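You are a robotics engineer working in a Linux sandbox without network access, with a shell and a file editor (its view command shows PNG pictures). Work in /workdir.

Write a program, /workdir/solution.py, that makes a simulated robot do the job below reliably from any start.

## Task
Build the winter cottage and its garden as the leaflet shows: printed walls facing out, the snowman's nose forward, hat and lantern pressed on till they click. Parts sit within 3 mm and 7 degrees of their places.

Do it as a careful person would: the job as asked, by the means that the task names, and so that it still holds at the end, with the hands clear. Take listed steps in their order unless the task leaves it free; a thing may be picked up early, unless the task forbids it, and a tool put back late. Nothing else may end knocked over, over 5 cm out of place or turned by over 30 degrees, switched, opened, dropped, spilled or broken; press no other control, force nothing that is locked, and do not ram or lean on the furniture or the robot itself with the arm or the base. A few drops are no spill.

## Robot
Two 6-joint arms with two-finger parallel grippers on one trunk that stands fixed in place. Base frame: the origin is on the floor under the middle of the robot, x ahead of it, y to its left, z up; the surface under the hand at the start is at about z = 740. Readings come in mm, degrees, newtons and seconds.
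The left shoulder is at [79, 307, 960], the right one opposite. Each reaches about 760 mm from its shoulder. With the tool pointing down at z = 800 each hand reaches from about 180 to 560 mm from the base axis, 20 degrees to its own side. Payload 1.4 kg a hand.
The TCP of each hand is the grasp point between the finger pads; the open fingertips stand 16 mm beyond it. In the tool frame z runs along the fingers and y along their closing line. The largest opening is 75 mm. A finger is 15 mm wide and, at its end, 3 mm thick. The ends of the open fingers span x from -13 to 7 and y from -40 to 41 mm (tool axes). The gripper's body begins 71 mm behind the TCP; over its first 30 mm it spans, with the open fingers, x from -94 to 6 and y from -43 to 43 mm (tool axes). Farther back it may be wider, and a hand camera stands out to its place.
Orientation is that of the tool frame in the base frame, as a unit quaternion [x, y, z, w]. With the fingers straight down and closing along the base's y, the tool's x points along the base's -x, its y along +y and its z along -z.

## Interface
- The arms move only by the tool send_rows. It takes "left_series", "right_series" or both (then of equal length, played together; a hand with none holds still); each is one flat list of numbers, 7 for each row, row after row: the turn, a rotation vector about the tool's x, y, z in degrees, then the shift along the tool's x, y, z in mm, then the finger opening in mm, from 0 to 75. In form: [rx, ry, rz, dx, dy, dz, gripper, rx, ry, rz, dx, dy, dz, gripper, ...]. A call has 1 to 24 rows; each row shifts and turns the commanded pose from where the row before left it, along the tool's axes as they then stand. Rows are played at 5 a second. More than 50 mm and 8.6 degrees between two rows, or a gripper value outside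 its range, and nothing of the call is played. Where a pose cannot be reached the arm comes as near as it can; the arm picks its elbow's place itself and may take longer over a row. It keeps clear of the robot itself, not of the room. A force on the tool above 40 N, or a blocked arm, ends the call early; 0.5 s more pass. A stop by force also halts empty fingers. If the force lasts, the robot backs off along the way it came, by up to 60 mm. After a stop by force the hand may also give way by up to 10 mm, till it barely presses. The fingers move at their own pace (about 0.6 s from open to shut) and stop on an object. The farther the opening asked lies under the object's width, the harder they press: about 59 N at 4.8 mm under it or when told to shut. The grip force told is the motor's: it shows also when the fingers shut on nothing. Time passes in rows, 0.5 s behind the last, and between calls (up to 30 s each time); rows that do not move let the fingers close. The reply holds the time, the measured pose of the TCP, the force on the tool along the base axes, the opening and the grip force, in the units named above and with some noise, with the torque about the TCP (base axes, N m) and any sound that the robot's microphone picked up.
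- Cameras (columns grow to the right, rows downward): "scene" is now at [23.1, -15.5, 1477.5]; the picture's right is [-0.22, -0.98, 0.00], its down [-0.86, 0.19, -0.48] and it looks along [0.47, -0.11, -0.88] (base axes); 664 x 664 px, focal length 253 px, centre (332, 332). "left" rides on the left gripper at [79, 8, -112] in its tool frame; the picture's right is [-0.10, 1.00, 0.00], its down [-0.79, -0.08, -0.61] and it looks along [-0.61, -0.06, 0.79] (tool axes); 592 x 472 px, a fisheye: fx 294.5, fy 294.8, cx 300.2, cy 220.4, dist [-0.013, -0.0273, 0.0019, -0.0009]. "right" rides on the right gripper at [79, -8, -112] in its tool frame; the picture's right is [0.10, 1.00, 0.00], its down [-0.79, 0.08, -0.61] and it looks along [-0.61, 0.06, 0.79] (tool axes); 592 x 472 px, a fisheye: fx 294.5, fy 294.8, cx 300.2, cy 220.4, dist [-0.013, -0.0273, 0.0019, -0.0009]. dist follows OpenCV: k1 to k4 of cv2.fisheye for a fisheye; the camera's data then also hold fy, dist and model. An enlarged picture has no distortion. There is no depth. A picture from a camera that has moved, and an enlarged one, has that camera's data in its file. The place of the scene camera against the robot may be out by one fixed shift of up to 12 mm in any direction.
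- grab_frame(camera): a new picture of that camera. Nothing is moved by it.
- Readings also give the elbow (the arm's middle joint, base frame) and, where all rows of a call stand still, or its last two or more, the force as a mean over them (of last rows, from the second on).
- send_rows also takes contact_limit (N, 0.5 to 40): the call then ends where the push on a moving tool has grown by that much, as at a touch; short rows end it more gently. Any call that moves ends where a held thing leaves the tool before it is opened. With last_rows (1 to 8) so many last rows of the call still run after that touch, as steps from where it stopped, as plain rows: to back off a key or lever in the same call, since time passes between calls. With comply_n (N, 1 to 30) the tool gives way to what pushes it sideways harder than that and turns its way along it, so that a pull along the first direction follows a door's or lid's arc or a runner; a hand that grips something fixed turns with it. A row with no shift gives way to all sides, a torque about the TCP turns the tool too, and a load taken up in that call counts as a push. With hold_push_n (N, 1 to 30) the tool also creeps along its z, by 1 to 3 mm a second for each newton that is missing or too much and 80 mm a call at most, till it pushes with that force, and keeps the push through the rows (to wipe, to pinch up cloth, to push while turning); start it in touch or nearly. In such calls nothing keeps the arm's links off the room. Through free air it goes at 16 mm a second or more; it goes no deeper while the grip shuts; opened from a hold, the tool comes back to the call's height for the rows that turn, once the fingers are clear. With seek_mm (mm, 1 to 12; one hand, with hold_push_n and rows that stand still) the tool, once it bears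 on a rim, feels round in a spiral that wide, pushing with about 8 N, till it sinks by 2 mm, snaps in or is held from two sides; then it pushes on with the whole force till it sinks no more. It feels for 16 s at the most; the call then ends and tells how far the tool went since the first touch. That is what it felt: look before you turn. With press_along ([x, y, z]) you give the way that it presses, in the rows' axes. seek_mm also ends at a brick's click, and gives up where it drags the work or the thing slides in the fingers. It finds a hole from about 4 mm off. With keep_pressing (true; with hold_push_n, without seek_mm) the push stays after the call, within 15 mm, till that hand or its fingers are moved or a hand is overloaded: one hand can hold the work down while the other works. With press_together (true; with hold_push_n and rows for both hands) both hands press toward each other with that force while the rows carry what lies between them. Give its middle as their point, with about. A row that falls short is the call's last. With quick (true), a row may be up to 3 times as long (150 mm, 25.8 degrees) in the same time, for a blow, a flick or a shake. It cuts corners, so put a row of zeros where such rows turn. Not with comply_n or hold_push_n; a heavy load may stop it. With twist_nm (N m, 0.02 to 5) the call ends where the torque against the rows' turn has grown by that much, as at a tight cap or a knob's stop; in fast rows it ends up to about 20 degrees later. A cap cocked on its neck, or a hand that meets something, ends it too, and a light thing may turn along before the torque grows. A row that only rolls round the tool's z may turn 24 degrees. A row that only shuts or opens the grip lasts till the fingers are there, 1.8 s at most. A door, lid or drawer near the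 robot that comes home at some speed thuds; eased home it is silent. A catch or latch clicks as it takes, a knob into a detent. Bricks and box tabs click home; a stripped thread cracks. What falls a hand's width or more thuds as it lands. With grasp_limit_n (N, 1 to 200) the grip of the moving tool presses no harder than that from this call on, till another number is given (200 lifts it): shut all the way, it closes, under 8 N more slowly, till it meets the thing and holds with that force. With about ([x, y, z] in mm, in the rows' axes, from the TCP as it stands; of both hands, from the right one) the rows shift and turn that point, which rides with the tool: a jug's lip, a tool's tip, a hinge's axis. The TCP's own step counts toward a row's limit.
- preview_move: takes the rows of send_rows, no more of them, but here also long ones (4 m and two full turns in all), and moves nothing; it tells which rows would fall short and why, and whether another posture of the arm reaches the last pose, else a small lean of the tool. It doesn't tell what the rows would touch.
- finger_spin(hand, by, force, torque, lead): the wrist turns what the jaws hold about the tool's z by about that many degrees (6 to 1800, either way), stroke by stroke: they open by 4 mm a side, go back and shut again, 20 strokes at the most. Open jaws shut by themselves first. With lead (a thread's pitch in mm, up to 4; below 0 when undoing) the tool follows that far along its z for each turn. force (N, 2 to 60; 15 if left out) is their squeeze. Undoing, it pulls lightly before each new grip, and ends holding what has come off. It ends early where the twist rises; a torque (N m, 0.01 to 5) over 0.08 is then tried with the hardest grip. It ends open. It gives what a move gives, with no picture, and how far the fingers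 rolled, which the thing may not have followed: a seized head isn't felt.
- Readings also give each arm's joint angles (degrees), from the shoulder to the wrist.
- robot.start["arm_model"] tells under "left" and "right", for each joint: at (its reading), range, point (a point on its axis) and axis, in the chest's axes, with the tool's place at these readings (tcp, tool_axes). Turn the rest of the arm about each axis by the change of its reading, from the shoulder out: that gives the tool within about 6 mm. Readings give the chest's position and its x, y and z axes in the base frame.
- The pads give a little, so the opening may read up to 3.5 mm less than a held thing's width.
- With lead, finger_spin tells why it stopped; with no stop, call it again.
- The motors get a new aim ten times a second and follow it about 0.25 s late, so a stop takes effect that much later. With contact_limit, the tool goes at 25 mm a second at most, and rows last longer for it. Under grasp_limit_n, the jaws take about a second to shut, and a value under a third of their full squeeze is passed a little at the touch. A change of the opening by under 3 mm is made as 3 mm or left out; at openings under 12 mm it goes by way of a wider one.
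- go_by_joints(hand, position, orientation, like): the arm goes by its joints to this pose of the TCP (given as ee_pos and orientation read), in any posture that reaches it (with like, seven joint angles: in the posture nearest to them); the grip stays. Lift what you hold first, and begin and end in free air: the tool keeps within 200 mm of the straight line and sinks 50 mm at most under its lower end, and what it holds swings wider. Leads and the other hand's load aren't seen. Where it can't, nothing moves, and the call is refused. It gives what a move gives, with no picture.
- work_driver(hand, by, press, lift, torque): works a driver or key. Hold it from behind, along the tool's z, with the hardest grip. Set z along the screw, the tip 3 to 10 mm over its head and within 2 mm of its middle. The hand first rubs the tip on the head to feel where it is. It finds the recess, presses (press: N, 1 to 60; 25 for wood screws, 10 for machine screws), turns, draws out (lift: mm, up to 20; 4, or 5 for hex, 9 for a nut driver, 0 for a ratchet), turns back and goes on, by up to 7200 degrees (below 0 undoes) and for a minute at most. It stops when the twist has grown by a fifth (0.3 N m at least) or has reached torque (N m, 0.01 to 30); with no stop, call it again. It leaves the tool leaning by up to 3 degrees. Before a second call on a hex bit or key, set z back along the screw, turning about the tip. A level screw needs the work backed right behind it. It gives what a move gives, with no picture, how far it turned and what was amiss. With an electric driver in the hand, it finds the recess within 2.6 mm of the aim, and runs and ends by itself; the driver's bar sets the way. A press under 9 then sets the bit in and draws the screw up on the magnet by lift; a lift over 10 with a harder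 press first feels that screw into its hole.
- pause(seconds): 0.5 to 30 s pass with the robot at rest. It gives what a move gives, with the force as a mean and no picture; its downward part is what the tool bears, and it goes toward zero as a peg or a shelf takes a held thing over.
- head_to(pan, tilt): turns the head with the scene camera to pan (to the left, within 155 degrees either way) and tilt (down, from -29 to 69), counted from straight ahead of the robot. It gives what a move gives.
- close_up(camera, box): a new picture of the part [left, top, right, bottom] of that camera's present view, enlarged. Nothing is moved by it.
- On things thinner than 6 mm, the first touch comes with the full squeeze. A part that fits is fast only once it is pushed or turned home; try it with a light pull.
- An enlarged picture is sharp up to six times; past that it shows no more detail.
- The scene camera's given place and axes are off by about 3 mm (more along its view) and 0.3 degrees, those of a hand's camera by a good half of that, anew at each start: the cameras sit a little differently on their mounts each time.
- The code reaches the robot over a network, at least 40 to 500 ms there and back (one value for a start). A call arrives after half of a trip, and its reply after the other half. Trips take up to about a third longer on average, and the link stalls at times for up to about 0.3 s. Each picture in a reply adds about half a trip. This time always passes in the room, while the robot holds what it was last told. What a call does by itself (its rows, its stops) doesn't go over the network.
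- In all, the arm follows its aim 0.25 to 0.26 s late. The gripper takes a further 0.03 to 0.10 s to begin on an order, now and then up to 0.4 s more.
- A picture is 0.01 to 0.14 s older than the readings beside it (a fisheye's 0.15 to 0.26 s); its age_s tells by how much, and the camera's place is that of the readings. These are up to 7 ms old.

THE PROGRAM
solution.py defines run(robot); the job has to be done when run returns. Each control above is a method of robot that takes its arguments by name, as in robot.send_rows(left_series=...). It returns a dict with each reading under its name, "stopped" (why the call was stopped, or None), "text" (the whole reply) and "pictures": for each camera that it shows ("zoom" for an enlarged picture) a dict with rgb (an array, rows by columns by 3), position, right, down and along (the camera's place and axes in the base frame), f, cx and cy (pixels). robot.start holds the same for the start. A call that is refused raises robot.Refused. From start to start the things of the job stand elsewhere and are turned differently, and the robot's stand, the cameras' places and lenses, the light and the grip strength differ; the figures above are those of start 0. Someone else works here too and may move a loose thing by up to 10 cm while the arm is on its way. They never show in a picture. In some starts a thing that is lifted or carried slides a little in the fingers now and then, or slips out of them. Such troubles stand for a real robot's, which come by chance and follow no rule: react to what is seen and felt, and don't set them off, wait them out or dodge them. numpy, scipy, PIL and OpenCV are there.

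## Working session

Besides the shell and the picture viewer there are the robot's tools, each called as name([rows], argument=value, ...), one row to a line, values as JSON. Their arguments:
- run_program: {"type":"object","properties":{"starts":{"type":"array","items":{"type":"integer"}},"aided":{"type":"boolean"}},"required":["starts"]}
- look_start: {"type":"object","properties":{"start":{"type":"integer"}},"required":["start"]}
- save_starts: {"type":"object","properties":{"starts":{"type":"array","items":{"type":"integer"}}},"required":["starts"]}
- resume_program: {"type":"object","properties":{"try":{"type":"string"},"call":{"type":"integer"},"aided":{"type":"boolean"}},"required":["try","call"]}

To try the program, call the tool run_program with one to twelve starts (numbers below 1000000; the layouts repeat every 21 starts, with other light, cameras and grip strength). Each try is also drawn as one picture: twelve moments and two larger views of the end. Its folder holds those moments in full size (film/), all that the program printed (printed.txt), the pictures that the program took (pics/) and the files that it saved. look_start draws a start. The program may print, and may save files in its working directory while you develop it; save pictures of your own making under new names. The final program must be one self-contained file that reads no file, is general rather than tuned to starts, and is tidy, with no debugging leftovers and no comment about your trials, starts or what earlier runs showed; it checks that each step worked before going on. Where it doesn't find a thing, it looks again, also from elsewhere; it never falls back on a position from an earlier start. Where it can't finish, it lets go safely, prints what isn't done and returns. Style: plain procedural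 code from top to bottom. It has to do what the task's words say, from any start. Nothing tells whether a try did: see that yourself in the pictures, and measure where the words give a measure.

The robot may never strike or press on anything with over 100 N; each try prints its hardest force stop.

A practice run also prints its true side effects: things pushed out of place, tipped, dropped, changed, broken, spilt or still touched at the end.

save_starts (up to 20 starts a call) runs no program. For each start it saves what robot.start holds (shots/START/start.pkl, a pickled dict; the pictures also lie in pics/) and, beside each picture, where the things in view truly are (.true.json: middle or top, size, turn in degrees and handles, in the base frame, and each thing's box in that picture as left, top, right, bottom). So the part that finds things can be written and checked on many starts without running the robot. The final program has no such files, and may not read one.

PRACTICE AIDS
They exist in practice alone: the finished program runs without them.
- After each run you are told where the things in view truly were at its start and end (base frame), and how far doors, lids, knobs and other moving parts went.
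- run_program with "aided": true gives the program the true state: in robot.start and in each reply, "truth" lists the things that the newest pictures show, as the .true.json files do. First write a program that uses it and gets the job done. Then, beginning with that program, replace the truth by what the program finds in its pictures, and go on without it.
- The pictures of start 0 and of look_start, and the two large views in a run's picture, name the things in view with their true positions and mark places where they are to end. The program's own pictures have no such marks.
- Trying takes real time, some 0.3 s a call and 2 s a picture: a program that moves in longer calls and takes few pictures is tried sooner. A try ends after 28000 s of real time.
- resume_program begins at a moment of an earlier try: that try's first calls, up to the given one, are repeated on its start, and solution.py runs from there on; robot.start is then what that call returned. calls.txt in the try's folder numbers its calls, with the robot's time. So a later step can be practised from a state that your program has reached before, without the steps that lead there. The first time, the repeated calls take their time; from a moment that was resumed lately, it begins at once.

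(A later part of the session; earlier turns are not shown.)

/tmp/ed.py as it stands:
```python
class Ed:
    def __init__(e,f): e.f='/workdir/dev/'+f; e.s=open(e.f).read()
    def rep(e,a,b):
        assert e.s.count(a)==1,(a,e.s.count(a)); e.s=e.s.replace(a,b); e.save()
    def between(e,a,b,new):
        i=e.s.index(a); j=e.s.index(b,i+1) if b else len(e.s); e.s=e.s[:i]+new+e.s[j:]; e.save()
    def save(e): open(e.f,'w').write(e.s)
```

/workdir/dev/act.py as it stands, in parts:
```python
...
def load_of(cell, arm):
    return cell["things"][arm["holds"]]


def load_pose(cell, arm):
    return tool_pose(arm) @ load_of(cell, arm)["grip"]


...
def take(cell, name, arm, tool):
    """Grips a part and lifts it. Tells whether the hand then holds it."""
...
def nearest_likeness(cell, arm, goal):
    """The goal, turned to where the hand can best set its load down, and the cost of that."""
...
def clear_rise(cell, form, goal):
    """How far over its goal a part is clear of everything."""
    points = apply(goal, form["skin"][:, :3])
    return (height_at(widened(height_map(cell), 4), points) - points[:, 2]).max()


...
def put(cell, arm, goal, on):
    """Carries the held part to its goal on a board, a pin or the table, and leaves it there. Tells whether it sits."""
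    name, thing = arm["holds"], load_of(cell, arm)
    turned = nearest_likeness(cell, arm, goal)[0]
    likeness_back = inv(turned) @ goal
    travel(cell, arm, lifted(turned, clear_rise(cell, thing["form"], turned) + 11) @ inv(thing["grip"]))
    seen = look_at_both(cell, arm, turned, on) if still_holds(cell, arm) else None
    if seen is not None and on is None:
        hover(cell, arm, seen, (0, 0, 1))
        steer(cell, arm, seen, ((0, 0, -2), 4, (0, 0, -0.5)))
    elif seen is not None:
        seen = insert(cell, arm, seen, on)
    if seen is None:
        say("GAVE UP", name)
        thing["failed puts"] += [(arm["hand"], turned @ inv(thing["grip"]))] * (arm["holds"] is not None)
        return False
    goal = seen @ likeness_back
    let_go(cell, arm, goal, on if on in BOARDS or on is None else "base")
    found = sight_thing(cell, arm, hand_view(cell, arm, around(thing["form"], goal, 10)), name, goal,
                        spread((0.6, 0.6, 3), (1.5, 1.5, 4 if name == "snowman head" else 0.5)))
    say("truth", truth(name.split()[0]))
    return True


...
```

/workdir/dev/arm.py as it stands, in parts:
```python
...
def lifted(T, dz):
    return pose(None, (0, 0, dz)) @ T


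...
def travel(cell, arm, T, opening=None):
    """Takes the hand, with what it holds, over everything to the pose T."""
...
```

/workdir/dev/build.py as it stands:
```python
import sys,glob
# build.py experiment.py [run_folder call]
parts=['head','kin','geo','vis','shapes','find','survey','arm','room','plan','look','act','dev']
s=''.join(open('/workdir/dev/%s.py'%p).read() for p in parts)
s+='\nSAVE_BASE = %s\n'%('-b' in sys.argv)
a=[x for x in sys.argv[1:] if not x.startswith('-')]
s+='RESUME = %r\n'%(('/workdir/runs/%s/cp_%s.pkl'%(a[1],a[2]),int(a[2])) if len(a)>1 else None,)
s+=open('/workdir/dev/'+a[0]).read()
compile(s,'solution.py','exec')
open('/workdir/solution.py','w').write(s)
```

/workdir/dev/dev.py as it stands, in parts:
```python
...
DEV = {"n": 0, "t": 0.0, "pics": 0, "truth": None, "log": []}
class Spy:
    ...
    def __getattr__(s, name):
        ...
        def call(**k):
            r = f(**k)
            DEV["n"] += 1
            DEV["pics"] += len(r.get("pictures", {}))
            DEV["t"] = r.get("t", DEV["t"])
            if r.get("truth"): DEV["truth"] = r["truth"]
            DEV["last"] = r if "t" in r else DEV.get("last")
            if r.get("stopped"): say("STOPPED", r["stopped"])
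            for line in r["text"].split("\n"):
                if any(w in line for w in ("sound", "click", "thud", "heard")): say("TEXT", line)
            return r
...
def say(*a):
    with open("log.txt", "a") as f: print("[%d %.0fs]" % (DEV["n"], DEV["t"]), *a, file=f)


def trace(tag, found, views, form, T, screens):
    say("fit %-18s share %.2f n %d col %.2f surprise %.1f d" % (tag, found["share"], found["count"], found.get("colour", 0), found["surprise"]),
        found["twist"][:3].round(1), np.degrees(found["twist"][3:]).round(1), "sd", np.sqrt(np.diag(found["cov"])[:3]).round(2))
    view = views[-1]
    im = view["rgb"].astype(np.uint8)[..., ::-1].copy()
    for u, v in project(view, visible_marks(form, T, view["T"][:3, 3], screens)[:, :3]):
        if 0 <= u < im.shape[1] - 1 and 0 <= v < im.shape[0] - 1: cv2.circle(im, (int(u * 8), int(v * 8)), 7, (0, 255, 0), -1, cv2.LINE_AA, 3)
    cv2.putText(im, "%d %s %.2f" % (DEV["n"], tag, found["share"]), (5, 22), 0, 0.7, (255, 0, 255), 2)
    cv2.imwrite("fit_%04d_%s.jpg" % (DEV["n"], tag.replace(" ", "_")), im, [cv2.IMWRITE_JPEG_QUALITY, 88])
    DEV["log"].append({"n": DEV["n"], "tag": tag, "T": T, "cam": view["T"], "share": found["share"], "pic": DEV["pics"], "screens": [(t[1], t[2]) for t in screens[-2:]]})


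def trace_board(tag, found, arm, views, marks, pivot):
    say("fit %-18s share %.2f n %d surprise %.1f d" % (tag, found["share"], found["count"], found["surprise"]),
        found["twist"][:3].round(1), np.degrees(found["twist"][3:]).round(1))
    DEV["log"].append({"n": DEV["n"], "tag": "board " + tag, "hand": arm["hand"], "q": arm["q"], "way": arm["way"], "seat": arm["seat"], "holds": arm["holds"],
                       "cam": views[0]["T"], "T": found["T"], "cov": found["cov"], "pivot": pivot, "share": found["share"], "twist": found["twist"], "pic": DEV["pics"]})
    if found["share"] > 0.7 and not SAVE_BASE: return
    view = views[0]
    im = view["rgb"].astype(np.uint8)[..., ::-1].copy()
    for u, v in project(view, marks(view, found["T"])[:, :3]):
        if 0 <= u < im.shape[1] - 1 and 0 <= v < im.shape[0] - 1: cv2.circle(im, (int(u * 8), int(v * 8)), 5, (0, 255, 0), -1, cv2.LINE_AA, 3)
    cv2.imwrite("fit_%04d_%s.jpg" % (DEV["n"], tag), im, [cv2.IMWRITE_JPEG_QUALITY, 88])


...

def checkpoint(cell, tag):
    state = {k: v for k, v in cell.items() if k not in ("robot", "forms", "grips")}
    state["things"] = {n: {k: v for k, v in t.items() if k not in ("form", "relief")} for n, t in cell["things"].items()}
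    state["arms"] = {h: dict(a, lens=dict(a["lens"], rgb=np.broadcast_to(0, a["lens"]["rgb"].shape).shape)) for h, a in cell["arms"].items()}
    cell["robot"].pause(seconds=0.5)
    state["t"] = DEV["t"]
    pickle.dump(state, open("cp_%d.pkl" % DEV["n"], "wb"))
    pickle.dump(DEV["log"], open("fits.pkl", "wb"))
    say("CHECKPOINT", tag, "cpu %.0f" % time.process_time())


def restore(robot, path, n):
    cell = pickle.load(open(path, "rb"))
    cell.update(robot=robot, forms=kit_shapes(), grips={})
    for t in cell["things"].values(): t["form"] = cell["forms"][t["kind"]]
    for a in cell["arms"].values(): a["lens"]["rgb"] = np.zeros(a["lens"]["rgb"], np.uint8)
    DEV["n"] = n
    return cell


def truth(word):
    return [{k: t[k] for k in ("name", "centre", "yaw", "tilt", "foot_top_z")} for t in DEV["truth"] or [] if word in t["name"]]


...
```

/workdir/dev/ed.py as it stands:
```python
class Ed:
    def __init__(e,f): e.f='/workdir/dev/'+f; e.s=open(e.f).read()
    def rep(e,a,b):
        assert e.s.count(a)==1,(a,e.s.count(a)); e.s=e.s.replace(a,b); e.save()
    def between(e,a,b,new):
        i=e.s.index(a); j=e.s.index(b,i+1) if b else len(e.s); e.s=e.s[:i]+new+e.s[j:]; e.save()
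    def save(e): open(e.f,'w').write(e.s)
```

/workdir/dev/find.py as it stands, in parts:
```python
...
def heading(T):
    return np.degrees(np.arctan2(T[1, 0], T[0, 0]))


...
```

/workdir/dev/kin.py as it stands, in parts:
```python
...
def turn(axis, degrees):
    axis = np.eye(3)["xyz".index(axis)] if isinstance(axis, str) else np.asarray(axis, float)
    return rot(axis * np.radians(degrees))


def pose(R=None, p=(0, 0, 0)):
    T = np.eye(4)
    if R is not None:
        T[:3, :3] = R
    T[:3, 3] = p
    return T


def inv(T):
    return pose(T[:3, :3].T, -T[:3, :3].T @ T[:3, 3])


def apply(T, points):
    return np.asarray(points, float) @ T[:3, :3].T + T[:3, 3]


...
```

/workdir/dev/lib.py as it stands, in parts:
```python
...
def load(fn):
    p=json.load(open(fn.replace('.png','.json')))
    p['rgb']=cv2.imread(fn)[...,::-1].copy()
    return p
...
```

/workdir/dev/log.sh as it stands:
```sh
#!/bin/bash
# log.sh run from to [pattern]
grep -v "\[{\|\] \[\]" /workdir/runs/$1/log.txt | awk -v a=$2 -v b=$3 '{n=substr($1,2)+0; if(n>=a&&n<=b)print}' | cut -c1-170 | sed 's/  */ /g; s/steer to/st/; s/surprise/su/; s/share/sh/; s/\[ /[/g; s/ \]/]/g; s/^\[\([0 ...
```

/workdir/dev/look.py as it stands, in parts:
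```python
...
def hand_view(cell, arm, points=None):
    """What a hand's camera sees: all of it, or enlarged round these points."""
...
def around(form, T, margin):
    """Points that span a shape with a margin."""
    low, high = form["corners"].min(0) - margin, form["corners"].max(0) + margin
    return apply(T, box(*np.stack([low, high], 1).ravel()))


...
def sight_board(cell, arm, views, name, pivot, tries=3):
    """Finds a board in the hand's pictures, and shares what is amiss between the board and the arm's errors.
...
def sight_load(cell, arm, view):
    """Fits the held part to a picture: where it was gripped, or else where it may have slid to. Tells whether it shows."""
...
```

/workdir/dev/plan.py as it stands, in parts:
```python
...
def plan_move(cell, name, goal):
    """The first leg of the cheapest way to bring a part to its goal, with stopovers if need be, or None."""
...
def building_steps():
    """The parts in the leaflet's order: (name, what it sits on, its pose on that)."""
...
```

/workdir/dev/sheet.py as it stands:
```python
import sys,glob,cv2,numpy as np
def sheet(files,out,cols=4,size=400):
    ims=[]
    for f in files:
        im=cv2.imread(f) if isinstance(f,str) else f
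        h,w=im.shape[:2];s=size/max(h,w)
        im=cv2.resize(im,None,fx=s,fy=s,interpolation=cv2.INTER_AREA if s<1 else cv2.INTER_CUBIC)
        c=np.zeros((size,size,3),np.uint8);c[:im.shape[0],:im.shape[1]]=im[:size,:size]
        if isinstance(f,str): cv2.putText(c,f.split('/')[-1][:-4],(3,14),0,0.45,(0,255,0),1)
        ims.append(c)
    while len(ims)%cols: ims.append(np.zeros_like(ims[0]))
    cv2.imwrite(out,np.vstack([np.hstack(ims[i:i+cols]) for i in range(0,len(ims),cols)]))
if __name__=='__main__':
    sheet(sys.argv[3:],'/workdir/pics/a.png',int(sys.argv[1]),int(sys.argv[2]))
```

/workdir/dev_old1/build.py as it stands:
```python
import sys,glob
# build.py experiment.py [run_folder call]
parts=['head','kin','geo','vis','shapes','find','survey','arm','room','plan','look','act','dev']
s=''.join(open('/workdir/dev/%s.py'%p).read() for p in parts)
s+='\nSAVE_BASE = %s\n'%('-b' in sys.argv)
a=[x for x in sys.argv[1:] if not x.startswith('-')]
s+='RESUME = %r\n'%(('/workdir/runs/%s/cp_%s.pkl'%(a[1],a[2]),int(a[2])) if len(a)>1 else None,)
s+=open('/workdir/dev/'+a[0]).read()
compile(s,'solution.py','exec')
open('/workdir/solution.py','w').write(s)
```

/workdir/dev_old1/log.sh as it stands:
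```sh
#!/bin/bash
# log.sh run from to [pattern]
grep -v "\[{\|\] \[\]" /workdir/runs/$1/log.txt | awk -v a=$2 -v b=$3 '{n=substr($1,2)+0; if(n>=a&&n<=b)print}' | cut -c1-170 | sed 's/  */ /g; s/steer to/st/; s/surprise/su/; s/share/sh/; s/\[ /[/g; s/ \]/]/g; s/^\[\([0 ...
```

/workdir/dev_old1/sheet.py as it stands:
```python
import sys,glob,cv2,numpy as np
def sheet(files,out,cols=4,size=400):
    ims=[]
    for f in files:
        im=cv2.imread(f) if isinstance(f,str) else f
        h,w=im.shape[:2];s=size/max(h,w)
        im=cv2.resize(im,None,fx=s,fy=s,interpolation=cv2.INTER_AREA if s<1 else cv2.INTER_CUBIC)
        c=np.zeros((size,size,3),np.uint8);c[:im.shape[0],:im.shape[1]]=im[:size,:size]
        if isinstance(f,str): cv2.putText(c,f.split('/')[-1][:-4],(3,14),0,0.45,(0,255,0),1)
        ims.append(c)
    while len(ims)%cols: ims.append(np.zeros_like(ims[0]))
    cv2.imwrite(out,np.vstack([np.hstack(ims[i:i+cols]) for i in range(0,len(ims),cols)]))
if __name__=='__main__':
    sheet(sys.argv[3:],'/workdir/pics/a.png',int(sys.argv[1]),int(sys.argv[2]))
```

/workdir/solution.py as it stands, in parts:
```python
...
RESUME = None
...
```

```bash
cd /workdir; R=runs/025_start3; python3 dev/sheet.py 3 560 $R/fit_0607_held_fence_4.jpg $R/fit_0625_held_fence_4.jpg $R/fit_0600_fence_4.jpg runs/025_start0/fit_0079_base.jpg runs/025_start2/fit_0598_base.jpg runs/025_start0/fit_0971_base.jpg
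```

```text
[ WARN:0@0.023] global loadsave.cpp:275 findDecoder imread_('runs/025_start2/fit_0598_base.jpg'): can't open/read file: check file path/integrity
Traceback (most recent call last):
  File "/workdir/dev/sheet.py", line 14, in <module>
    sheet(sys.argv[3:],'/workdir/pics/a.png',int(sys.argv[1]),int(sys.argv[2]))
    ~~~~~^^^^^^^^^^^^^^^^^^^^^^^^^^^^^^^^^^^^^^^^^^^^^^^^^^^^^^^^^^^^^^^^^^^^^^
  File "/workdir/dev/sheet.py", line 6, in sheet
    h,w=im.shape[:2];s=size/max(h,w)
        ^^^^^^^^
AttributeError: 'NoneType' object has no attribute 'shape'
```

View /workdir/pics/a.png

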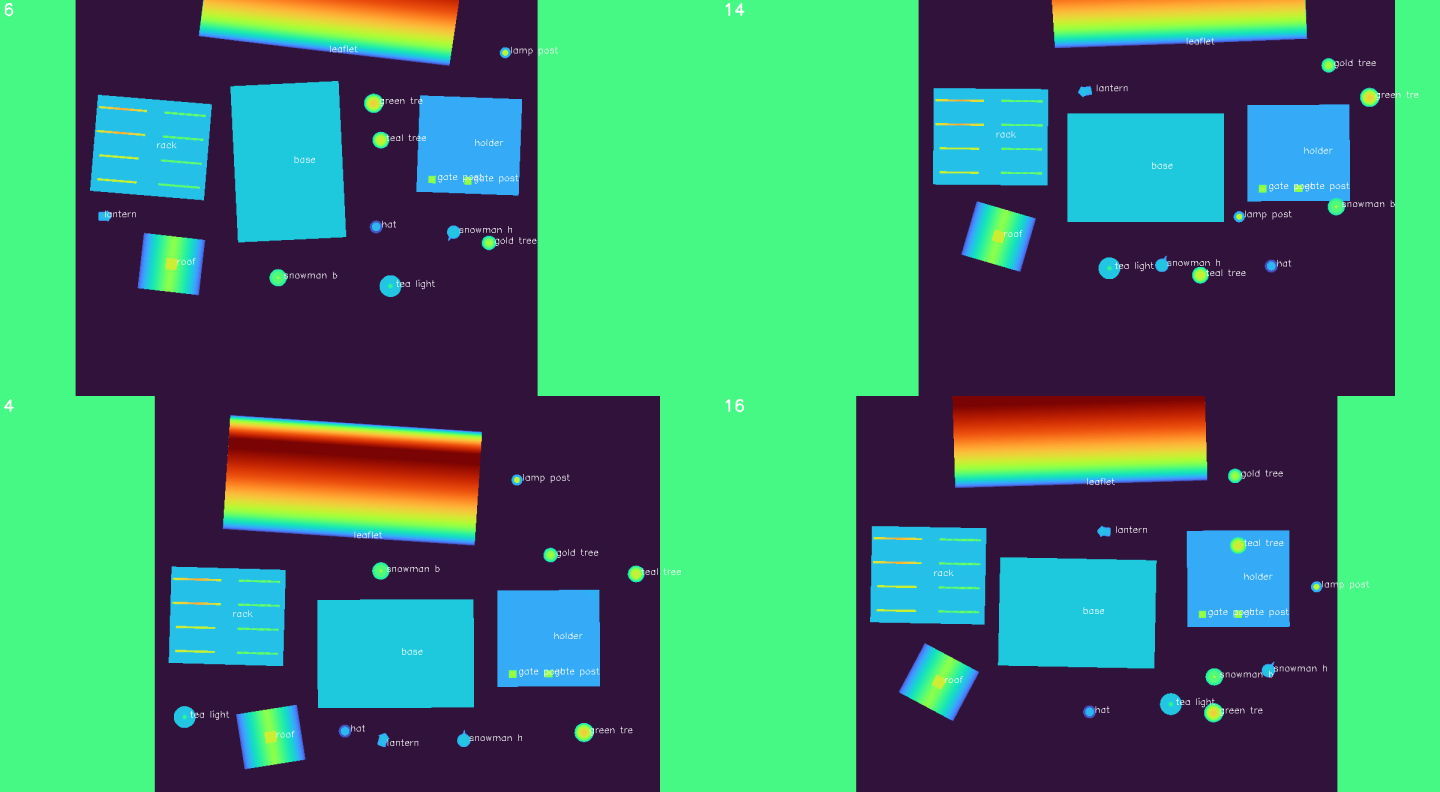

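```bash
cd /workdir; dev/log.sh 025_start2 596 599; dev/log.sh 025_start0 969 972; R=runs/025_start3; python3 dev/sheet.py 2 600 $R/fit_0607_held_fence_4.jpg $R/fit_0625_held_fence_4.jpg $R/fit_0600_fence_4.jpg runs/025_start0/fit_0079_base.jpg
```

```text
596 fit base sh 0.94 n 39 su 0.7 d [-0.6 -0.7 0.8] [-0.1 -0. -0.]
596 fit held fence 3 sh 0.72 n 70 col 0.00 su 0.4 d [-0. 0.2 -0.2] [-0.3 -0.1 -0.1]
598 fit base sh 0.93 n 30 su 0.7 d [-0.8 -0.3 -0.1] [-0. 0. -0.1]
598 fit base sh 0.93 n 30 su 0.2 d [-0.8 -0.3 -0.1] [0. 0. -0.2]
598 fit base sh 0.93 n 30 su 0.1 d [-0.8 -0.2 -0.] [0. 0. -0.2]
598 GAVE UP fence 3
971 fit base sh 0.88 n 19 su 0.3 d [0.3 -0. 0.1] [-0. -0. -0.]
971 fit base sh 0.88 n 21 su 0.3 d [0.1 -0.4 -0.2] [-0. -0.1 -0.2]
971 fit base sh 0.09 n 125 su 1.2 d [14.9 -8.4 -3.2] [0.4 0.2 -0.8]
971 GAVE UP fence 3
```

View /workdir/pics/a.png

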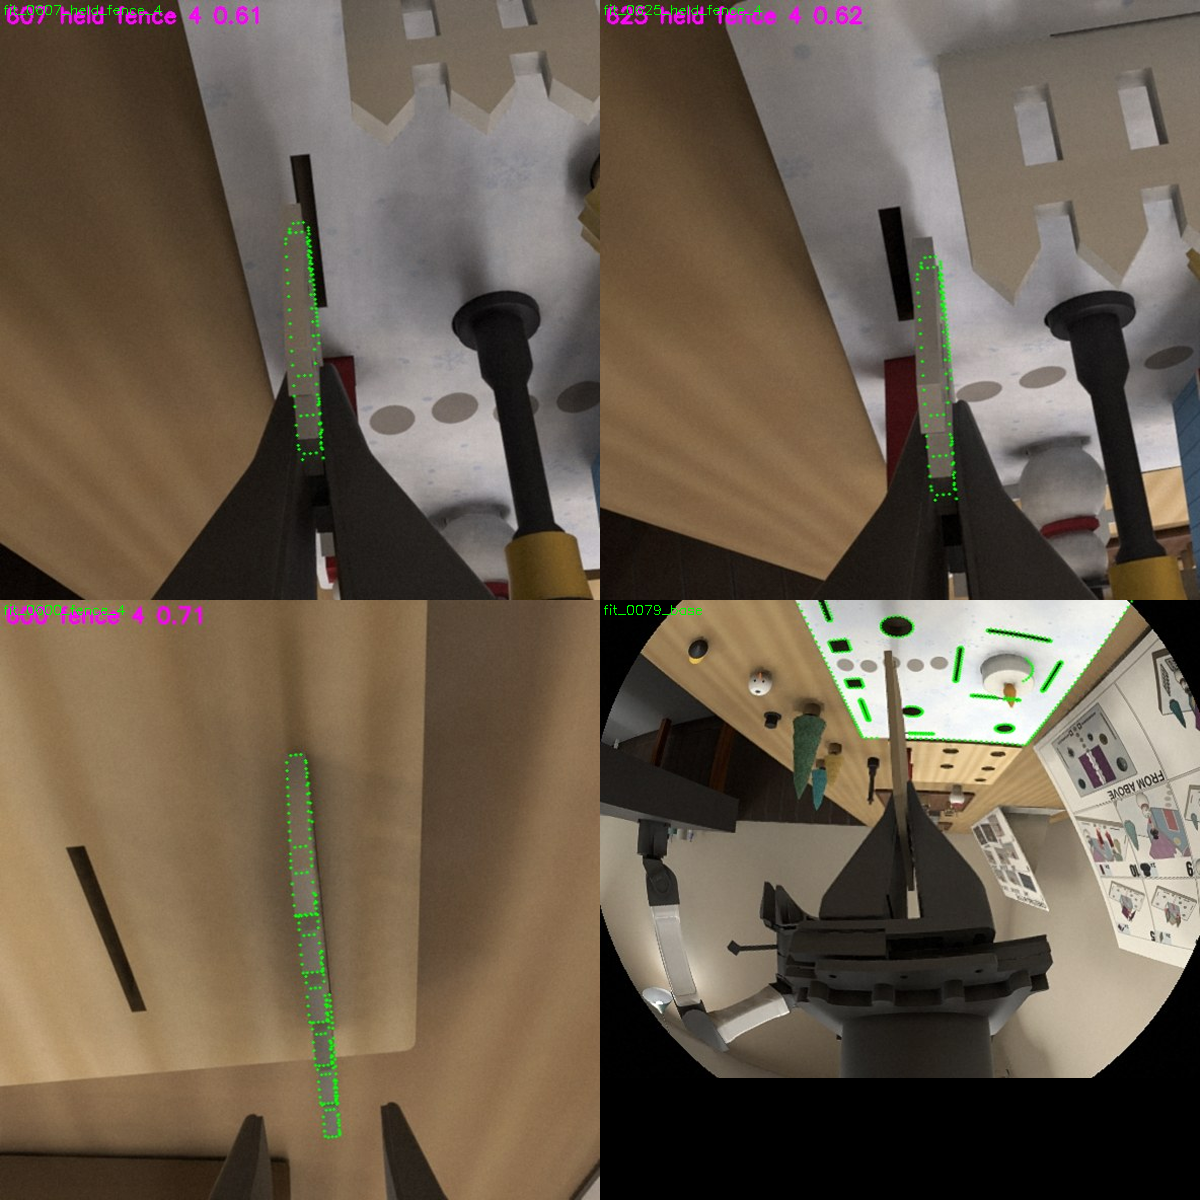

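```bash
cd /workdir; for s in 0 2 3 13; do echo "== $s"; dev/log.sh 025_start$s 0 9999 "fit held" | awk '{n=$1; if(n==p){print last; print $0}; p=n; last=$0}' | sed 's/fit held //; s/col 0.00 //' | awk '($1<620 || $1>1080 || "'$s'"!="3") && !("'$s'"=="0" && $1>215 && $1<477)' | head -30; done; grep -m3 "truth \[{" runs/025_start3/log.txt | cut -c1-400; python3 -c "
import json,glob
f=glob.glob('/workdir/shots/0/pics/*scene*.true.json')[0]
d=json.load(open(f)); print(str(d)[:900])"
```

```text
== 0
186 window gable sh 0.78 n 161 su 4.2 d [-0. 0. 0.4] [0.3 0.1 -2.9]
186 window gable sh 0.74 n 168 su 2.3 d [-0. 0.9 1.8] [-2.3 0.2 -3.]
204 window gable sh 0.64 n 161 su 3.0 d [0.9 -0.2 0.3] [0.1 -0. -1.8]
204 window gable sh 0.74 n 146 su 2.7 d [0.5 0.2 6.3] [-0.2 -0.1 -3.]
560 side wall 2 sh 0.50 n 116 su 1.2 d [0.6 -0.3 0.6] [-0.1 0.1 0.4]
560 side wall 2 sh 0.52 n 109 su 1.9 d [3.1 -0.6 4.1] [0.5 -7.1 -0.6]
== 2
270 green tree sh 0.41 n 151 su 1.3 d [-0.9 -0.3 -0.8] [0.1 -0.1 0.]
270 green tree sh 0.59 n 147 su 1.3 d [-3.7 -2.4 1.] [2.5 -3.5 0.]
456 hat sh 0.50 n 34 su 0.5 d [0.2 -0.3 0.3] [-0.3 -0.1 -0.]
456 hat sh 0.75 n 34 su 0.6 d [-0. 0.3 2.1] [-2. -0.6 -0.]
== 3
607 fence 4 sh 0.46 n 102 su 1.2 d [0.4 -0.1 -0.1] [-0.2 0.6 -0.4]
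607 fence 4 sh 0.61 n 101 su 2.1 d [0.7 2. 1.6] [12.9 -1.8 -1.5]
== 13
270 green tree sh 0.51 n 164 su 1.7 d [-0.7 -0. -1.3] [0.3 -0.9 0.]
270 green tree sh 0.55 n 160 su 0.6 d [-1.2 0. -1.2] [0.4 -2.9 0.]
284 green tree sh 0.51 n 162 su 1.3 d [-0.8 0.1 -0.9] [0.2 -0.3 -0.]
284 green tree sh 0.55 n 163 su 0.5 d [-1.2 0. -0.9] [0.3 -1.2 -0.1]
[83 194s] truth [{'name': 'battery tea light', 'centre': [430.0, -72.0, 772.0], 'yaw': -49.0, 'tilt': 0, 'foot_top_z': [754.0, 790.0]}, {'name': 'teal paper tree', 'centre': [597.0, -476.0, 779.0], 'yaw': 110.0, 'tilt': 0, 'foot_top_z': [740.0, 819.0]}]
[106 245s] truth [{'name': 'door gable', 'centre': [396.0, -67.0, 802.0], 'yaw': -97.0, 'tilt': 0, 'foot_top_z': [748.0, 856.0]}]
[133 309s] truth [{'name': 'window gable', 'centre': [465.0, -75.0, 802.0], 'yaw': 83.0, 'tilt': 0, 'foot_top_z': [748.0, 856.0]}]
{'time_s': 0.0, 'things': [{'name': 'snowy garden base', 'centre': [529.0, -127.0, 749.0], 'size': [260.0, 180.0, 18.0], 'yaw': -89.0, 'tilt': 0, 'foot_top_z': [740.0, 758.0], 'box': [291, 273, 376, 331]}, {'name': 'door gable', 'centre': [563.0, 191.0, 800.0], 'size': [80.0, 3.0, 108.0], 'yaw': -91.0, 'tilt': 0, 'foot_top_z': [746.0, 854.0], 'box': [220, 290, 251, 309]}, {'name': 'window gable', 'centre': [603.0, 190.0, 800.0], 'size': [80.0, 3.0, 108.0], 'yaw': -91.0, 'tilt': 0, 'foot_top_z': [746.0, 854.0], 'box': [220, 280, 250, 298]}, {'name': 'side wall', 'centre': [483.0, 193.0, 780.0], 'size': [65.0, 3.0, 66.0], 'yaw': -91.0, 'tilt': 0, 'foot_top_z': [746.0, 813.0], 'box': [223, 317, 250, 330]}, {'name': 'side wall', 'centre': [523.0, 192.0, 780.0], 'size': [65.0, 3.0, 66.0], 'yaw': -91.0, 'tilt': 0, 'foot_top_z': [746.0, 813.0], 'box': [223, 306, 249, 319]}, {'name': 'picket fen
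```

```bash
cd /workdir/dev; python3 - <<'EOF'
from ed import Ed
e=Ed('dev.py')
e.rep('''            if r.get("truth"): DEV["truth"] = r["truth"]
''','''            if r.get("truth"):
                DEV["truth"] = r["truth"]
                for t in r["truth"]:
                    if "garden base" in t["name"]: DEV["base"] = t
''')
e.rep('''    view = views[-1]
    im = view["rgb"]''','''    versus(tag.replace("held ", ""), form, T)
    view = views[-1]
    im = view["rgb"]''')
e.rep('''def trace_board(''','''def true_frame():
    b = DEV["base"]
    B = DEV["cell"]["things"]["base"]["T"]
    yaw = b["yaw"] + ((heading(B) - b["yaw"] + 90) // 180) * 180
    if abs(heading(B) - yaw) < 0.6: yaw = heading(B)
    return pose(turn("z", yaw), np.array(b["centre"]) + (0, 0, 9)) @ inv(B)


def versus(name, form, T):
    if "base" not in DEV or "cell" not in DEV: return
    T = true_frame() @ T
    c = apply(T, form["centre"])
    word = " ".join(w for w in name.split() if not w.isdigit()).replace(" tree", " paper tree")
    near = [t for t in DEV["truth"] if word in t["name"]]
    if not near: return
    t = min(near, key=lambda t: np.linalg.norm(c - t["centre"]))
    z = apply(T, form["corners"])[:, 2]
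    say("vs", name, "true-mine", (t["centre"] - c).round(1), "tilt %d/%.0f" % (t["tilt"], np.degrees(np.arccos(min(1, T[2, 2])))),
        "yaw %d/%.0f" % (t["yaw"], heading(T)), "foot,top", (np.array(t["foot_top_z"]) - (z.min(), z.max())).round(1))


def trace_board(''')
e.rep('''def checkpoint(cell, tag):
''','''def checkpoint(cell, tag):
    DEV["cell"] = cell
''')
e.rep('''    DEV["n"] = n
''','''    DEV["n"] = n
    DEV["cell"] = cell
''')
e=Ed('act.py')
e.rep('''    say("truth", truth(name.split()[0]))
''','')
EOF
cat > e16.py <<'EOF'

def experiment(robot):
    cell = restore(robot, *RESUME)
    name, on, place = building_steps()[-1]
    move = plan_move(cell, name, cell["things"][on]["T"] @ place)
    arm = cell["arms"][move["hand"]]
    take(cell, name, arm, move["tool"])
    thing = load_of(cell, arm)
    for k in range(3):
        sight_load(cell, arm, hand_view(cell, arm, around(thing["form"], load_pose(cell, arm), 4)))
        if k == 0:
            turned = nearest_likeness(cell, arm, cell["things"][on]["T"] @ place)[0]
            travel(cell, arm, lifted(turned, clear_rise(cell, thing["form"], turned) + 11) @ inv(thing["grip"]))
            sight_board(cell, arm, [hand_view(cell, arm)], "base", turned[:3, 3])
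    pickle.dump(DEV["log"], open("fits.pkl", "wb"))
EOF
python3 build.py e16.py 025_start3 596; sed -n '596,607p' ../runs/025_start3/calls.txt
```

```text
596 1275.2 s pause
597 1279.2 s send_rows
598 1283.0 s send_rows
599 1283.3 s grab_frame
600 1284.0 s close_up
601 1287.6 s send_rows
602 1289.7 s send_rows
603 1292.4 s send_rows
604 1296.4 s send_rows
605 1300.2 s send_rows
606 1300.5 s grab_frame
607 1301.1 s close_up
```

resume_program(try="025_start3", call=605, aided=true)

```text
start 3: the program ran to its end; ended at 1311 s after 5 calls; force stops 0; side effects: cot rack is still touched; picture: runs/026_start3/film.png
truly, at the start (base frame, mm): snowy garden base middle [396.0, -67.0, 749.0], turned -97.0 degrees; door gable middle [463.0, 265.0, 800.0], turned -85.0 degrees; window gable middle [502.0, 268.0, 800.0], turned -85.0 degrees; side wall middle [383.0, 258.0, 780.0], turned -85.0 degrees; side wall middle [423.0, 261.0, 780.0], turned -85.0 degrees; picket fence middle [392.0, 154.0, 767.0], turned -85.0 degrees; picket fence middle [432.0, 158.0, 767.0], turned -85.0 degrees; picket fence middle [472.0, 161.0, 767.0], turned -85.0 degrees; picket fence middle [512.0, 165.0, 767.0], turned -85.0 degrees; cottage roof middle [251.0, 168.0, 778.0], turned -99.0 degrees; battery tea light middle [223.0, -159.0, 758.0], turned -81.0 degrees; green paper tree middle [654.0, -246.0, 788.0], turned -159.0 degrees; teal paper tree middle [597.0, -476.0, 779.0], turned 110.0 degrees; gold paper tree middle [388.0, -434.0, 770.0], turned 168.0 degrees; snowman body middle [582.0, -237.0, 772.0], turned 9.0 degrees; snowman head middle [238.0, 1.0, 749.0], turned -95.0 degrees
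truly, at the end (base frame, mm): snowy garden base middle [396.0, -66.0, 749.0], turned -97.0 degrees; door gable middle [393.0, -66.0, 802.0], turned -97.0 degrees; window gable middle [468.0, -75.0, 802.0], turned 83.0 degrees; side wall middle [426.0, -109.0, 782.0], turned -7.0 degrees; picket fence middle [347.0, -178.0, 769.0], turned 172.0 degrees; picket fence middle [377.0, 54.0, 769.0], turned -7.0 degrees; picket fence middle [311.0, -124.0, 769.0], turned -97.0 degrees; picket fence middle [331.0, 10.0, 775.0], turned -96.0 degrees; cottage roof middle [429.0, -71.0, 845.0], turned -97.0 degrees; green paper tree middle [463.0, 19.0, 796.0], turned 173.0 degrees; teal paper tree middle [439.0, -167.0, 787.0], turned 152.0 degrees; gold paper tree middle [390.0, 13.0, 778.0], turned -89.0 degrees; snowman body middle [353.0, -131.0, 780.0], turned 43.0 degrees; lamp post middle [363.0, -24.0, 783.0], turned -146.0 degrees; gate post middle [323.0, -34.0, 775.0], turned -8.0 degrees; gate post middle [318.0, -80.0, 775.0], turned -7.0 degrees
```

```bash
cd /workdir/dev; cat > e17.py <<'EOF'

def experiment(robot):
    r = robot.grab_frame(camera="left")
    say([t for t in r["truth"] if "fence" in t["name"] or "base" in t["name"]], r["left_ee_pos"] if "left_ee_pos" in r else None)
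    r = robot.pause(seconds=0.5)
    say(r["left_ee_pos"], r["left_orientation"])
    robot.close_up(camera="scene", box=[290, 320, 390, 420])
EOF
python3 build.py e17.py
```

```text
(no output)
```

resume_program(try="025_start3", call=605, aided=true)

```text
start 3: the program ran to its end; ended at 1303 s after 3 calls; force stops 0; side effects: cot fence3 is still touched; picture: runs/027_start3/film.png
truly, at the start (base frame, mm): snowy garden base middle [396.0, -67.0, 749.0], turned -97.0 degrees; door gable middle [463.0, 265.0, 800.0], turned -85.0 degrees; window gable middle [502.0, 268.0, 800.0], turned -85.0 degrees; side wall middle [383.0, 258.0, 780.0], turned -85.0 degrees; side wall middle [423.0, 261.0, 780.0], turned -85.0 degrees; picket fence middle [392.0, 154.0, 767.0], turned -85.0 degrees; picket fence middle [432.0, 158.0, 767.0], turned -85.0 degrees; picket fence middle [472.0, 161.0, 767.0], turned -85.0 degrees; picket fence middle [512.0, 165.0, 767.0], turned -85.0 degrees; cottage roof middle [251.0, 168.0, 778.0], turned -99.0 degrees; battery tea light middle [223.0, -159.0, 758.0], turned -81.0 degrees; green paper tree middle [654.0, -246.0, 788.0], turned -159.0 degrees; teal paper tree middle [597.0, -476.0, 779.0], turned 110.0 degrees; gold paper tree middle [388.0, -434.0, 770.0], turned 168.0 degrees; snowman body middle [582.0, -237.0, 772.0], turned 9.0 degrees; snowman head middle [238.0, 1.0, 749.0], turned -95.0 degrees
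truly, at the end (base frame, mm): snowy garden base middle [396.0, -66.0, 749.0], turned -97.0 degrees; door gable middle [393.0, -66.0, 802.0], turned -97.0 degrees; window gable middle [468.0, -75.0, 802.0], turned 83.0 degrees; side wall middle [426.0, -109.0, 782.0], turned -7.0 degrees; side wall middle [435.0, -33.0, 782.0], turned 173.0 degrees; picket fence middle [347.0, -178.0, 769.0], turned 172.0 degrees; picket fence middle [377.0, 54.0, 769.0], turned -7.0 degrees; picket fence middle [311.0, -124.0, 769.0], turned -97.0 degrees; picket fence middle [327.0, 6.0, 789.0], turned -98.0 degrees; cottage roof middle [429.0, -71.0, 845.0], turned -97.0 degrees; battery tea light middle [430.0, -72.0, 772.0], turned -49.0 degrees; green paper tree middle [463.0, 19.0, 796.0], turned 173.0 degrees; teal paper tree middle [439.0, -167.0, 787.0], turned 152.0 degrees; gold paper tree middle [390.0, 13.0, 778.0], turned -89.0 degrees; snowman body middle [353.0, -131.0, 780.0], turned 43.0 degrees; snowman head middle [350.0, -130.0, 797.0], turned -111.0 degrees
```

```bash
cd /workdir; cat runs/027_start3/log.txt; cd dev; python3 - <<'EOF'
from lib import *
L=pickle.load(open('/workdir/runs/025_start3/fits.pkl','rb'))
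c=restore(None,'/workdir/runs/025_start3/cp_596.pkl',596)
print(c['things']['base']['T'][:3,3],heading(c['things']['base']['T']))
for l in L:
    if l['n'] in (607,617,625) and 'held' in l['tag']:
        T=l['T']; print(l['n'],apply(T,c['forms']['fence']['centre']),np.degrees(np.arccos(T[2,2])),heading(T),apply(T,c['forms']['fence']['corners'])[:,2].min(), l['screens'][-1][0][:3,3])
EOF
ls /workdir/runs/027_start3/pics
```

```text
[1 0s] [{'name': 'snowy garden base', 'centre': [396.0, -66.0, 749.0], 'size': [260.0, 180.0, 18.0], 'yaw': -97.0, 'tilt': 0, 'foot_top_z': [740.0, 758.0]}, {'name': 'picket fence', 'centre': [347.0, -178.0, 769.0], 'size': [68.0, 3.0, 40.0], 'yaw': 172.0, 'tilt': 0, 'foot_top_z': [748.0, 789.0]}, {'name': 'picket fence', 'centre': [377.0, 54.0, 769.0], 'size': [68.0, 3.0, 40.0], 'yaw': -7.0, 'tilt': 0, 'foot_top_z': [748.0, 789.0]}, {'name': 'picket fence', 'centre': [311.0, -124.0, 769.0], 'size': [68.0, 3.0, 40.0], 'yaw': -97.0, 'tilt': 0, 'foot_top_z': [748.0, 789.0]}, {'name': 'picket fence', 'centre': [327.0, 6.0, 789.0], 'size': [68.0, 3.0, 40.0], 'yaw': -98.0, 'tilt': 0, 'foot_top_z': [768.0, 809.0]}] None
[2 1302s] [327.8, 3.3, 802.8] [0.741, 0.634, -0.163, 0.151]
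[402.32 -67.96 758.  ] -97.54813216989344
607 [333.76   4.23 788.38] 0.4022945679346426 -98.2915346706931 768.0762103597158 [333.72   7.   800.29]
607 [334.25   7.74 790.18] 13.076807798039184 -99.42689270544078 765.9304070299224 [333.72   7.   800.29]
617 [338.48  12.14 781.53] 5.029261740924096 -97.68014310065143 760.4198921732159 [339.09  12.78 792.72]
625 [339.03   6.7  785.85] 5.9683444714727125 -96.67087243542196 764.5747817095623 [338.     8.73 795.58]
664_left.json
664_left.png
666_zoom.json
666_zoom.png
```

```bash
cd /workdir; dev/log.sh 025_start3 396 446 "plan|head|near|gripped|IN " | cut -c1-130; echo; dev/log.sh 025_start3 194 204 | cut -c1-130; echo;  dev/log.sh 025_start2 114 122| cut -c1-140; echo;  dev/log.sh 025_start2 616 622| cut -c1-140; echo; dev/log.sh 025_start13 592 598| cut -c1-140; echo; dev/log.sh 025_start3 45 60 | cut -c1-130; echo; dev/log.sh 025_start3 359 370 | cut -c1-130
```

```text
396 CHECKPOINT snowman head cpu 35
396 plan snowman head right None 14.4 [54. 42. 101. 38. 90. 39.]
399 near snowman head 0.54 [0. 0. 0.]
400 fit snowman head sh 0.56 n 87 col 0.59 su 0.4 d [-0.1 -0.3 -0.1] [-0. -0. 0.5]
402 gripped snowman head 19.0 21.4
407 fit held snowman head sh 0.66 n 75 col 0.00 su 1.2 d [-0.1 0.9 0.1] [-0.9 -0. -0.5]
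413 fit snowman head sh 0.50 n 87 col 0.66 su 3.3 d [1.8 0.1 2.7] [0.4 1.6 1.5]
413 plan snowman head right goal 3.0 [50. 21. 138. 1. 87. -10.]
415 near snowman head 0.51 [3. 0. 0.]
416 fit snowman head sh 0.61 n 95 col 0.59 su 0.6 d [0.5 0.2 -0.1] [-0. 0. -1.2]
416 plan snowman head right goal 8.0 [49. 21. 136. 5. 80. -29.]
418 near snowman head 0.62 [0. 0. 0.]
419 fit snowman head sh 0.69 n 95 col 0.65 su 0.3 d [-0.2 0.2 -0.] [-0. -0. 0.7]
425 gripped snowman head 20.0 24.0
430 fit held snowman head sh 0.71 n 84 col 0.00 su 1.2 d [0.3 0.5 -0.3] [-0.5 1.2 -0.5]
433 fit held snowman head sh 0.75 n 84 col 0.00 su 1.5 d [0.3 0.5 -0.3] [-0.2 1.5 -1.]
439 IN snowman head attempt 0 high -1.0
443 fit snowman head sh 0.57 n 76 col 0.31 su 2.9 d [-0.2 0.8 1.3] [0. 0.8 -9.6]
443 RESULT snowman head True
444 plan hat right goal 2.4 [-15. 16. 146. 19. 90. -5.]

194 CHECKPOINT roof cpu 22
194 plan roof right goal 1.9 [67. 52. 68. 41. 85. -13.]
199 fit rack sh 0.92 n 1091 su 0.7 d [1.2 1.5 1.4] [0.3 -0.1 0.1]
199 near roof 0.88 [0. 3. 0.]
200 fit roof sh 0.74 n 238 col 0.85 su 3.7 d [-1.1 -3.6 1.] [0.2 0.1 -0.1]
201 inch 2.91 [-0.8 -2. -1.9 -0.2 0.1 0.]
202 inch 1.92 [-0.2 -0.1 -1.9 0.1 0. 0.] asked [0. -0.19 0. -0.38 0. 0.] got [-0.01 0.01 0.06 -0.54 -0.1 -0.]
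203 inch 3.28 [-0.2 -1.2 -3. 0.1 0. 0.] asked [0. -0.21 0. 0. 0. 0.] got [-0.05 -0.19 0.64 -0.46 0.02 -0.]
203 MISSED roof
204 plan roof left goal 2.3 [37. -6. 152. 11. 101. 25.]

117 fit base sh 0.95 n 389 su 0.6 d [0.3 0.9 0.3] [0. -0.1 0.1]
118 fit window gable sh 0.45 n 276 col 0.00 su 1.5 d [0.2 0.3 0.1] [0.7 -0.1 0.1]
119 inch 2.21 [-1.4 0.6 1.6 0. 0.2 -0.1]
120 inch 1.59 [-0.4 -1. -1. -0.1 -0. -0.5] asked [0. 0.18 0. 0. 0.59 0.79] got [-0.01 0.05 0.52 -0.41 0.8 0.8]
121 inch 1.94 [0.2 -0.3 -1.9 -0.1 -0.1 -0.] asked [0. 0. 0. -0.42 -0.28 -1.13] got [0.02 0.03 0.19 -0.63 -0.21 -1.09]
122 inch 3.35 [-1.8 -1.1 -2.6 -0.2 0.1 0.2] asked [0. -0.22 0. 0. -0.19 -0.5] got [0.05 -0.2 0.51 -0.1 -0.28 -0.4]
122 MISSED window gable

617 fit rack sh 0.84 n 503 su 1.6 d [-3.2 -1.1 -0.4] [-0. 0.1 -0.3]
618 fit fence 3 sh 0.71 n 186 col 0.66 su 1.0 d [-0.1 0.1 0.4] [0.1 -0.1 0.2]
619 inch 4.34 [-0.6 -2.1 -3.8 -0.2 -0. 0.]
620 inch 4.24 [-2.4 0.1 -3.5 0. 0.1 0.4] asked [0. -0.42 0. 0. -0.33 -0.51] got [0.13 -0.02 0.03 -0.16 -0.52 -0.39]
621 inch 1.66 [-0.8 -0.4 -1.4 0. -0.2 0.1] asked [0. -0.41 0. 0. 0.74 0.46] got [-0.02 -0.44 0.4 -0.34 0.51 0.29]
622 inch 3.45 [0.6 -1.8 -2.9 -0.1 -0.4 0.] asked [0. -0.16 0. 0. 0.14 0.] got [-0.04 -0.04 0.39 -0.39 0.51 -0.]
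622 MISSED fence 3

592 inch 1.87 [0.9 0.7 1.5 0. -0.1 0.2]
593 inch 2.01 [1.1 -0.2 1.6 -0. -0.1 0.2] asked [0. 0.19 0. 0. -0.27 0.] got [0.05 0.14 -0.27 0.1 -0.18 0.1]
594 inch 2.00 [1.5 -0.2 1.3 -0.1 -0. 0.3] asked [0. 0.2 0. 0. 0. 0.31] got [-0.04 0.09 -0.09 -0.07 -0.1 0.2]
595 inch 2.12 [1.7 0.4 1.2 -0.1 -0.1 0.2] asked [0. 0. 0.31 0. 0. -0.26] got [-0.06 0.02 -0.02 0.06 -0.01 -0.31]
596 inch 2.33 [1. -0.7 1.9 -0.2 0.1 0.6] asked [0. 0.17 0. 0. -0.19 0.81] got [0.07 -0.1 0.1 -0.11 -0.2 0.9]
597 inch 2.29 [1.6 -0.6 1.5 -0.2 -0.1 -0.] asked [0. 0. 0.41 0. 0. -1.34] got [-0.04 0.09 -0.08 0.14 -0.12 -1.29]
598 inch 3.81 [-2. 0.2 -3.2 -0. 0.5 0.4] asked [0. 0.17 0. 0. 0.14 1.08] got [0.09 0.52 -0.03 0.35 0.31 0.99]
598 MISSED fence 4

45 CHECKPOINT tea light cpu 12
45 plan tea light right goal 0.4 [42. 13. 146. 12. 85. -28.]
48 fit base sh 0.97 n 307 su 0.8 d [-0.7 -0.1 -0.7] [0. 0.2 -0.1]
48 near tea light 0.26 [-3. -3. 0.]
49 fit tea light sh 0.14 n 178 col 0.20 su 0.3 d [0.2 -0.1 -0.1] [-0. -0. 0.]
58 search tea light 0.230002646212489 [237.36 -99.28 739.93] None
58 plan tea light left goal 1.3 [65. 41. 100. 19. 85. -14.]

359 CHECKPOINT lantern cpu 31
359 plan lantern right goal 11.5 [8. 14. 149. -7. 89. -2.]
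362 fit base sh 0.97 n 243 su 1.0 d [-0.2 -0.8 -0.2] [0. 0.1 -0.]
362 near lantern 0.55 [0. 0. 0.]
363 fit lantern sh 0.67 n 54 col 0.46 su 1.5 d [-1.3 -0.5 -0.1] [0. 0. -1.8]
363 plan lantern right goal 17.5 [8. 14. 150. -7. 90. 0.]
365 fit base sh 0.96 n 249 su 1.1 d [-0.2 0.5 0.] [0. 0. 0.1]
365 near lantern 0.56 [3. 0. 0.]
366 fit lantern sh 0.52 n 55 col 0.61 su 1.5 d [-1.2 -0.8 -0.1] [0. -0. -1.8]
367 inch 3.03 [-2.4 -0.2 -1.8 -0.1 0.1 -0.]
368 inch 0.56 [-0.4 0.1 0.4 -0.1 -0.1 0.] asked [0. -0.51 0. 0. 0. -0.09] got [0.06 -0.48 -0.04 0.01 0.03 -0.11]
369 gripped lantern 15.0 35.8
```

```bash
cd /workdir; R=runs/025_start3; python3 dev/sheet.py 4 380 $(ls $R/fit_0{39,40,41,42,43,44}*head*.jpg) $(ls runs/025_start13/fit_04{2,3,4}*head*.jpg)
```

```text
ls: cannot access 'runs/025_start3/fit_039*head*.jpg': No such file or directory
ls: cannot access 'runs/025_start3/fit_042*head*.jpg': No such file or directory
```

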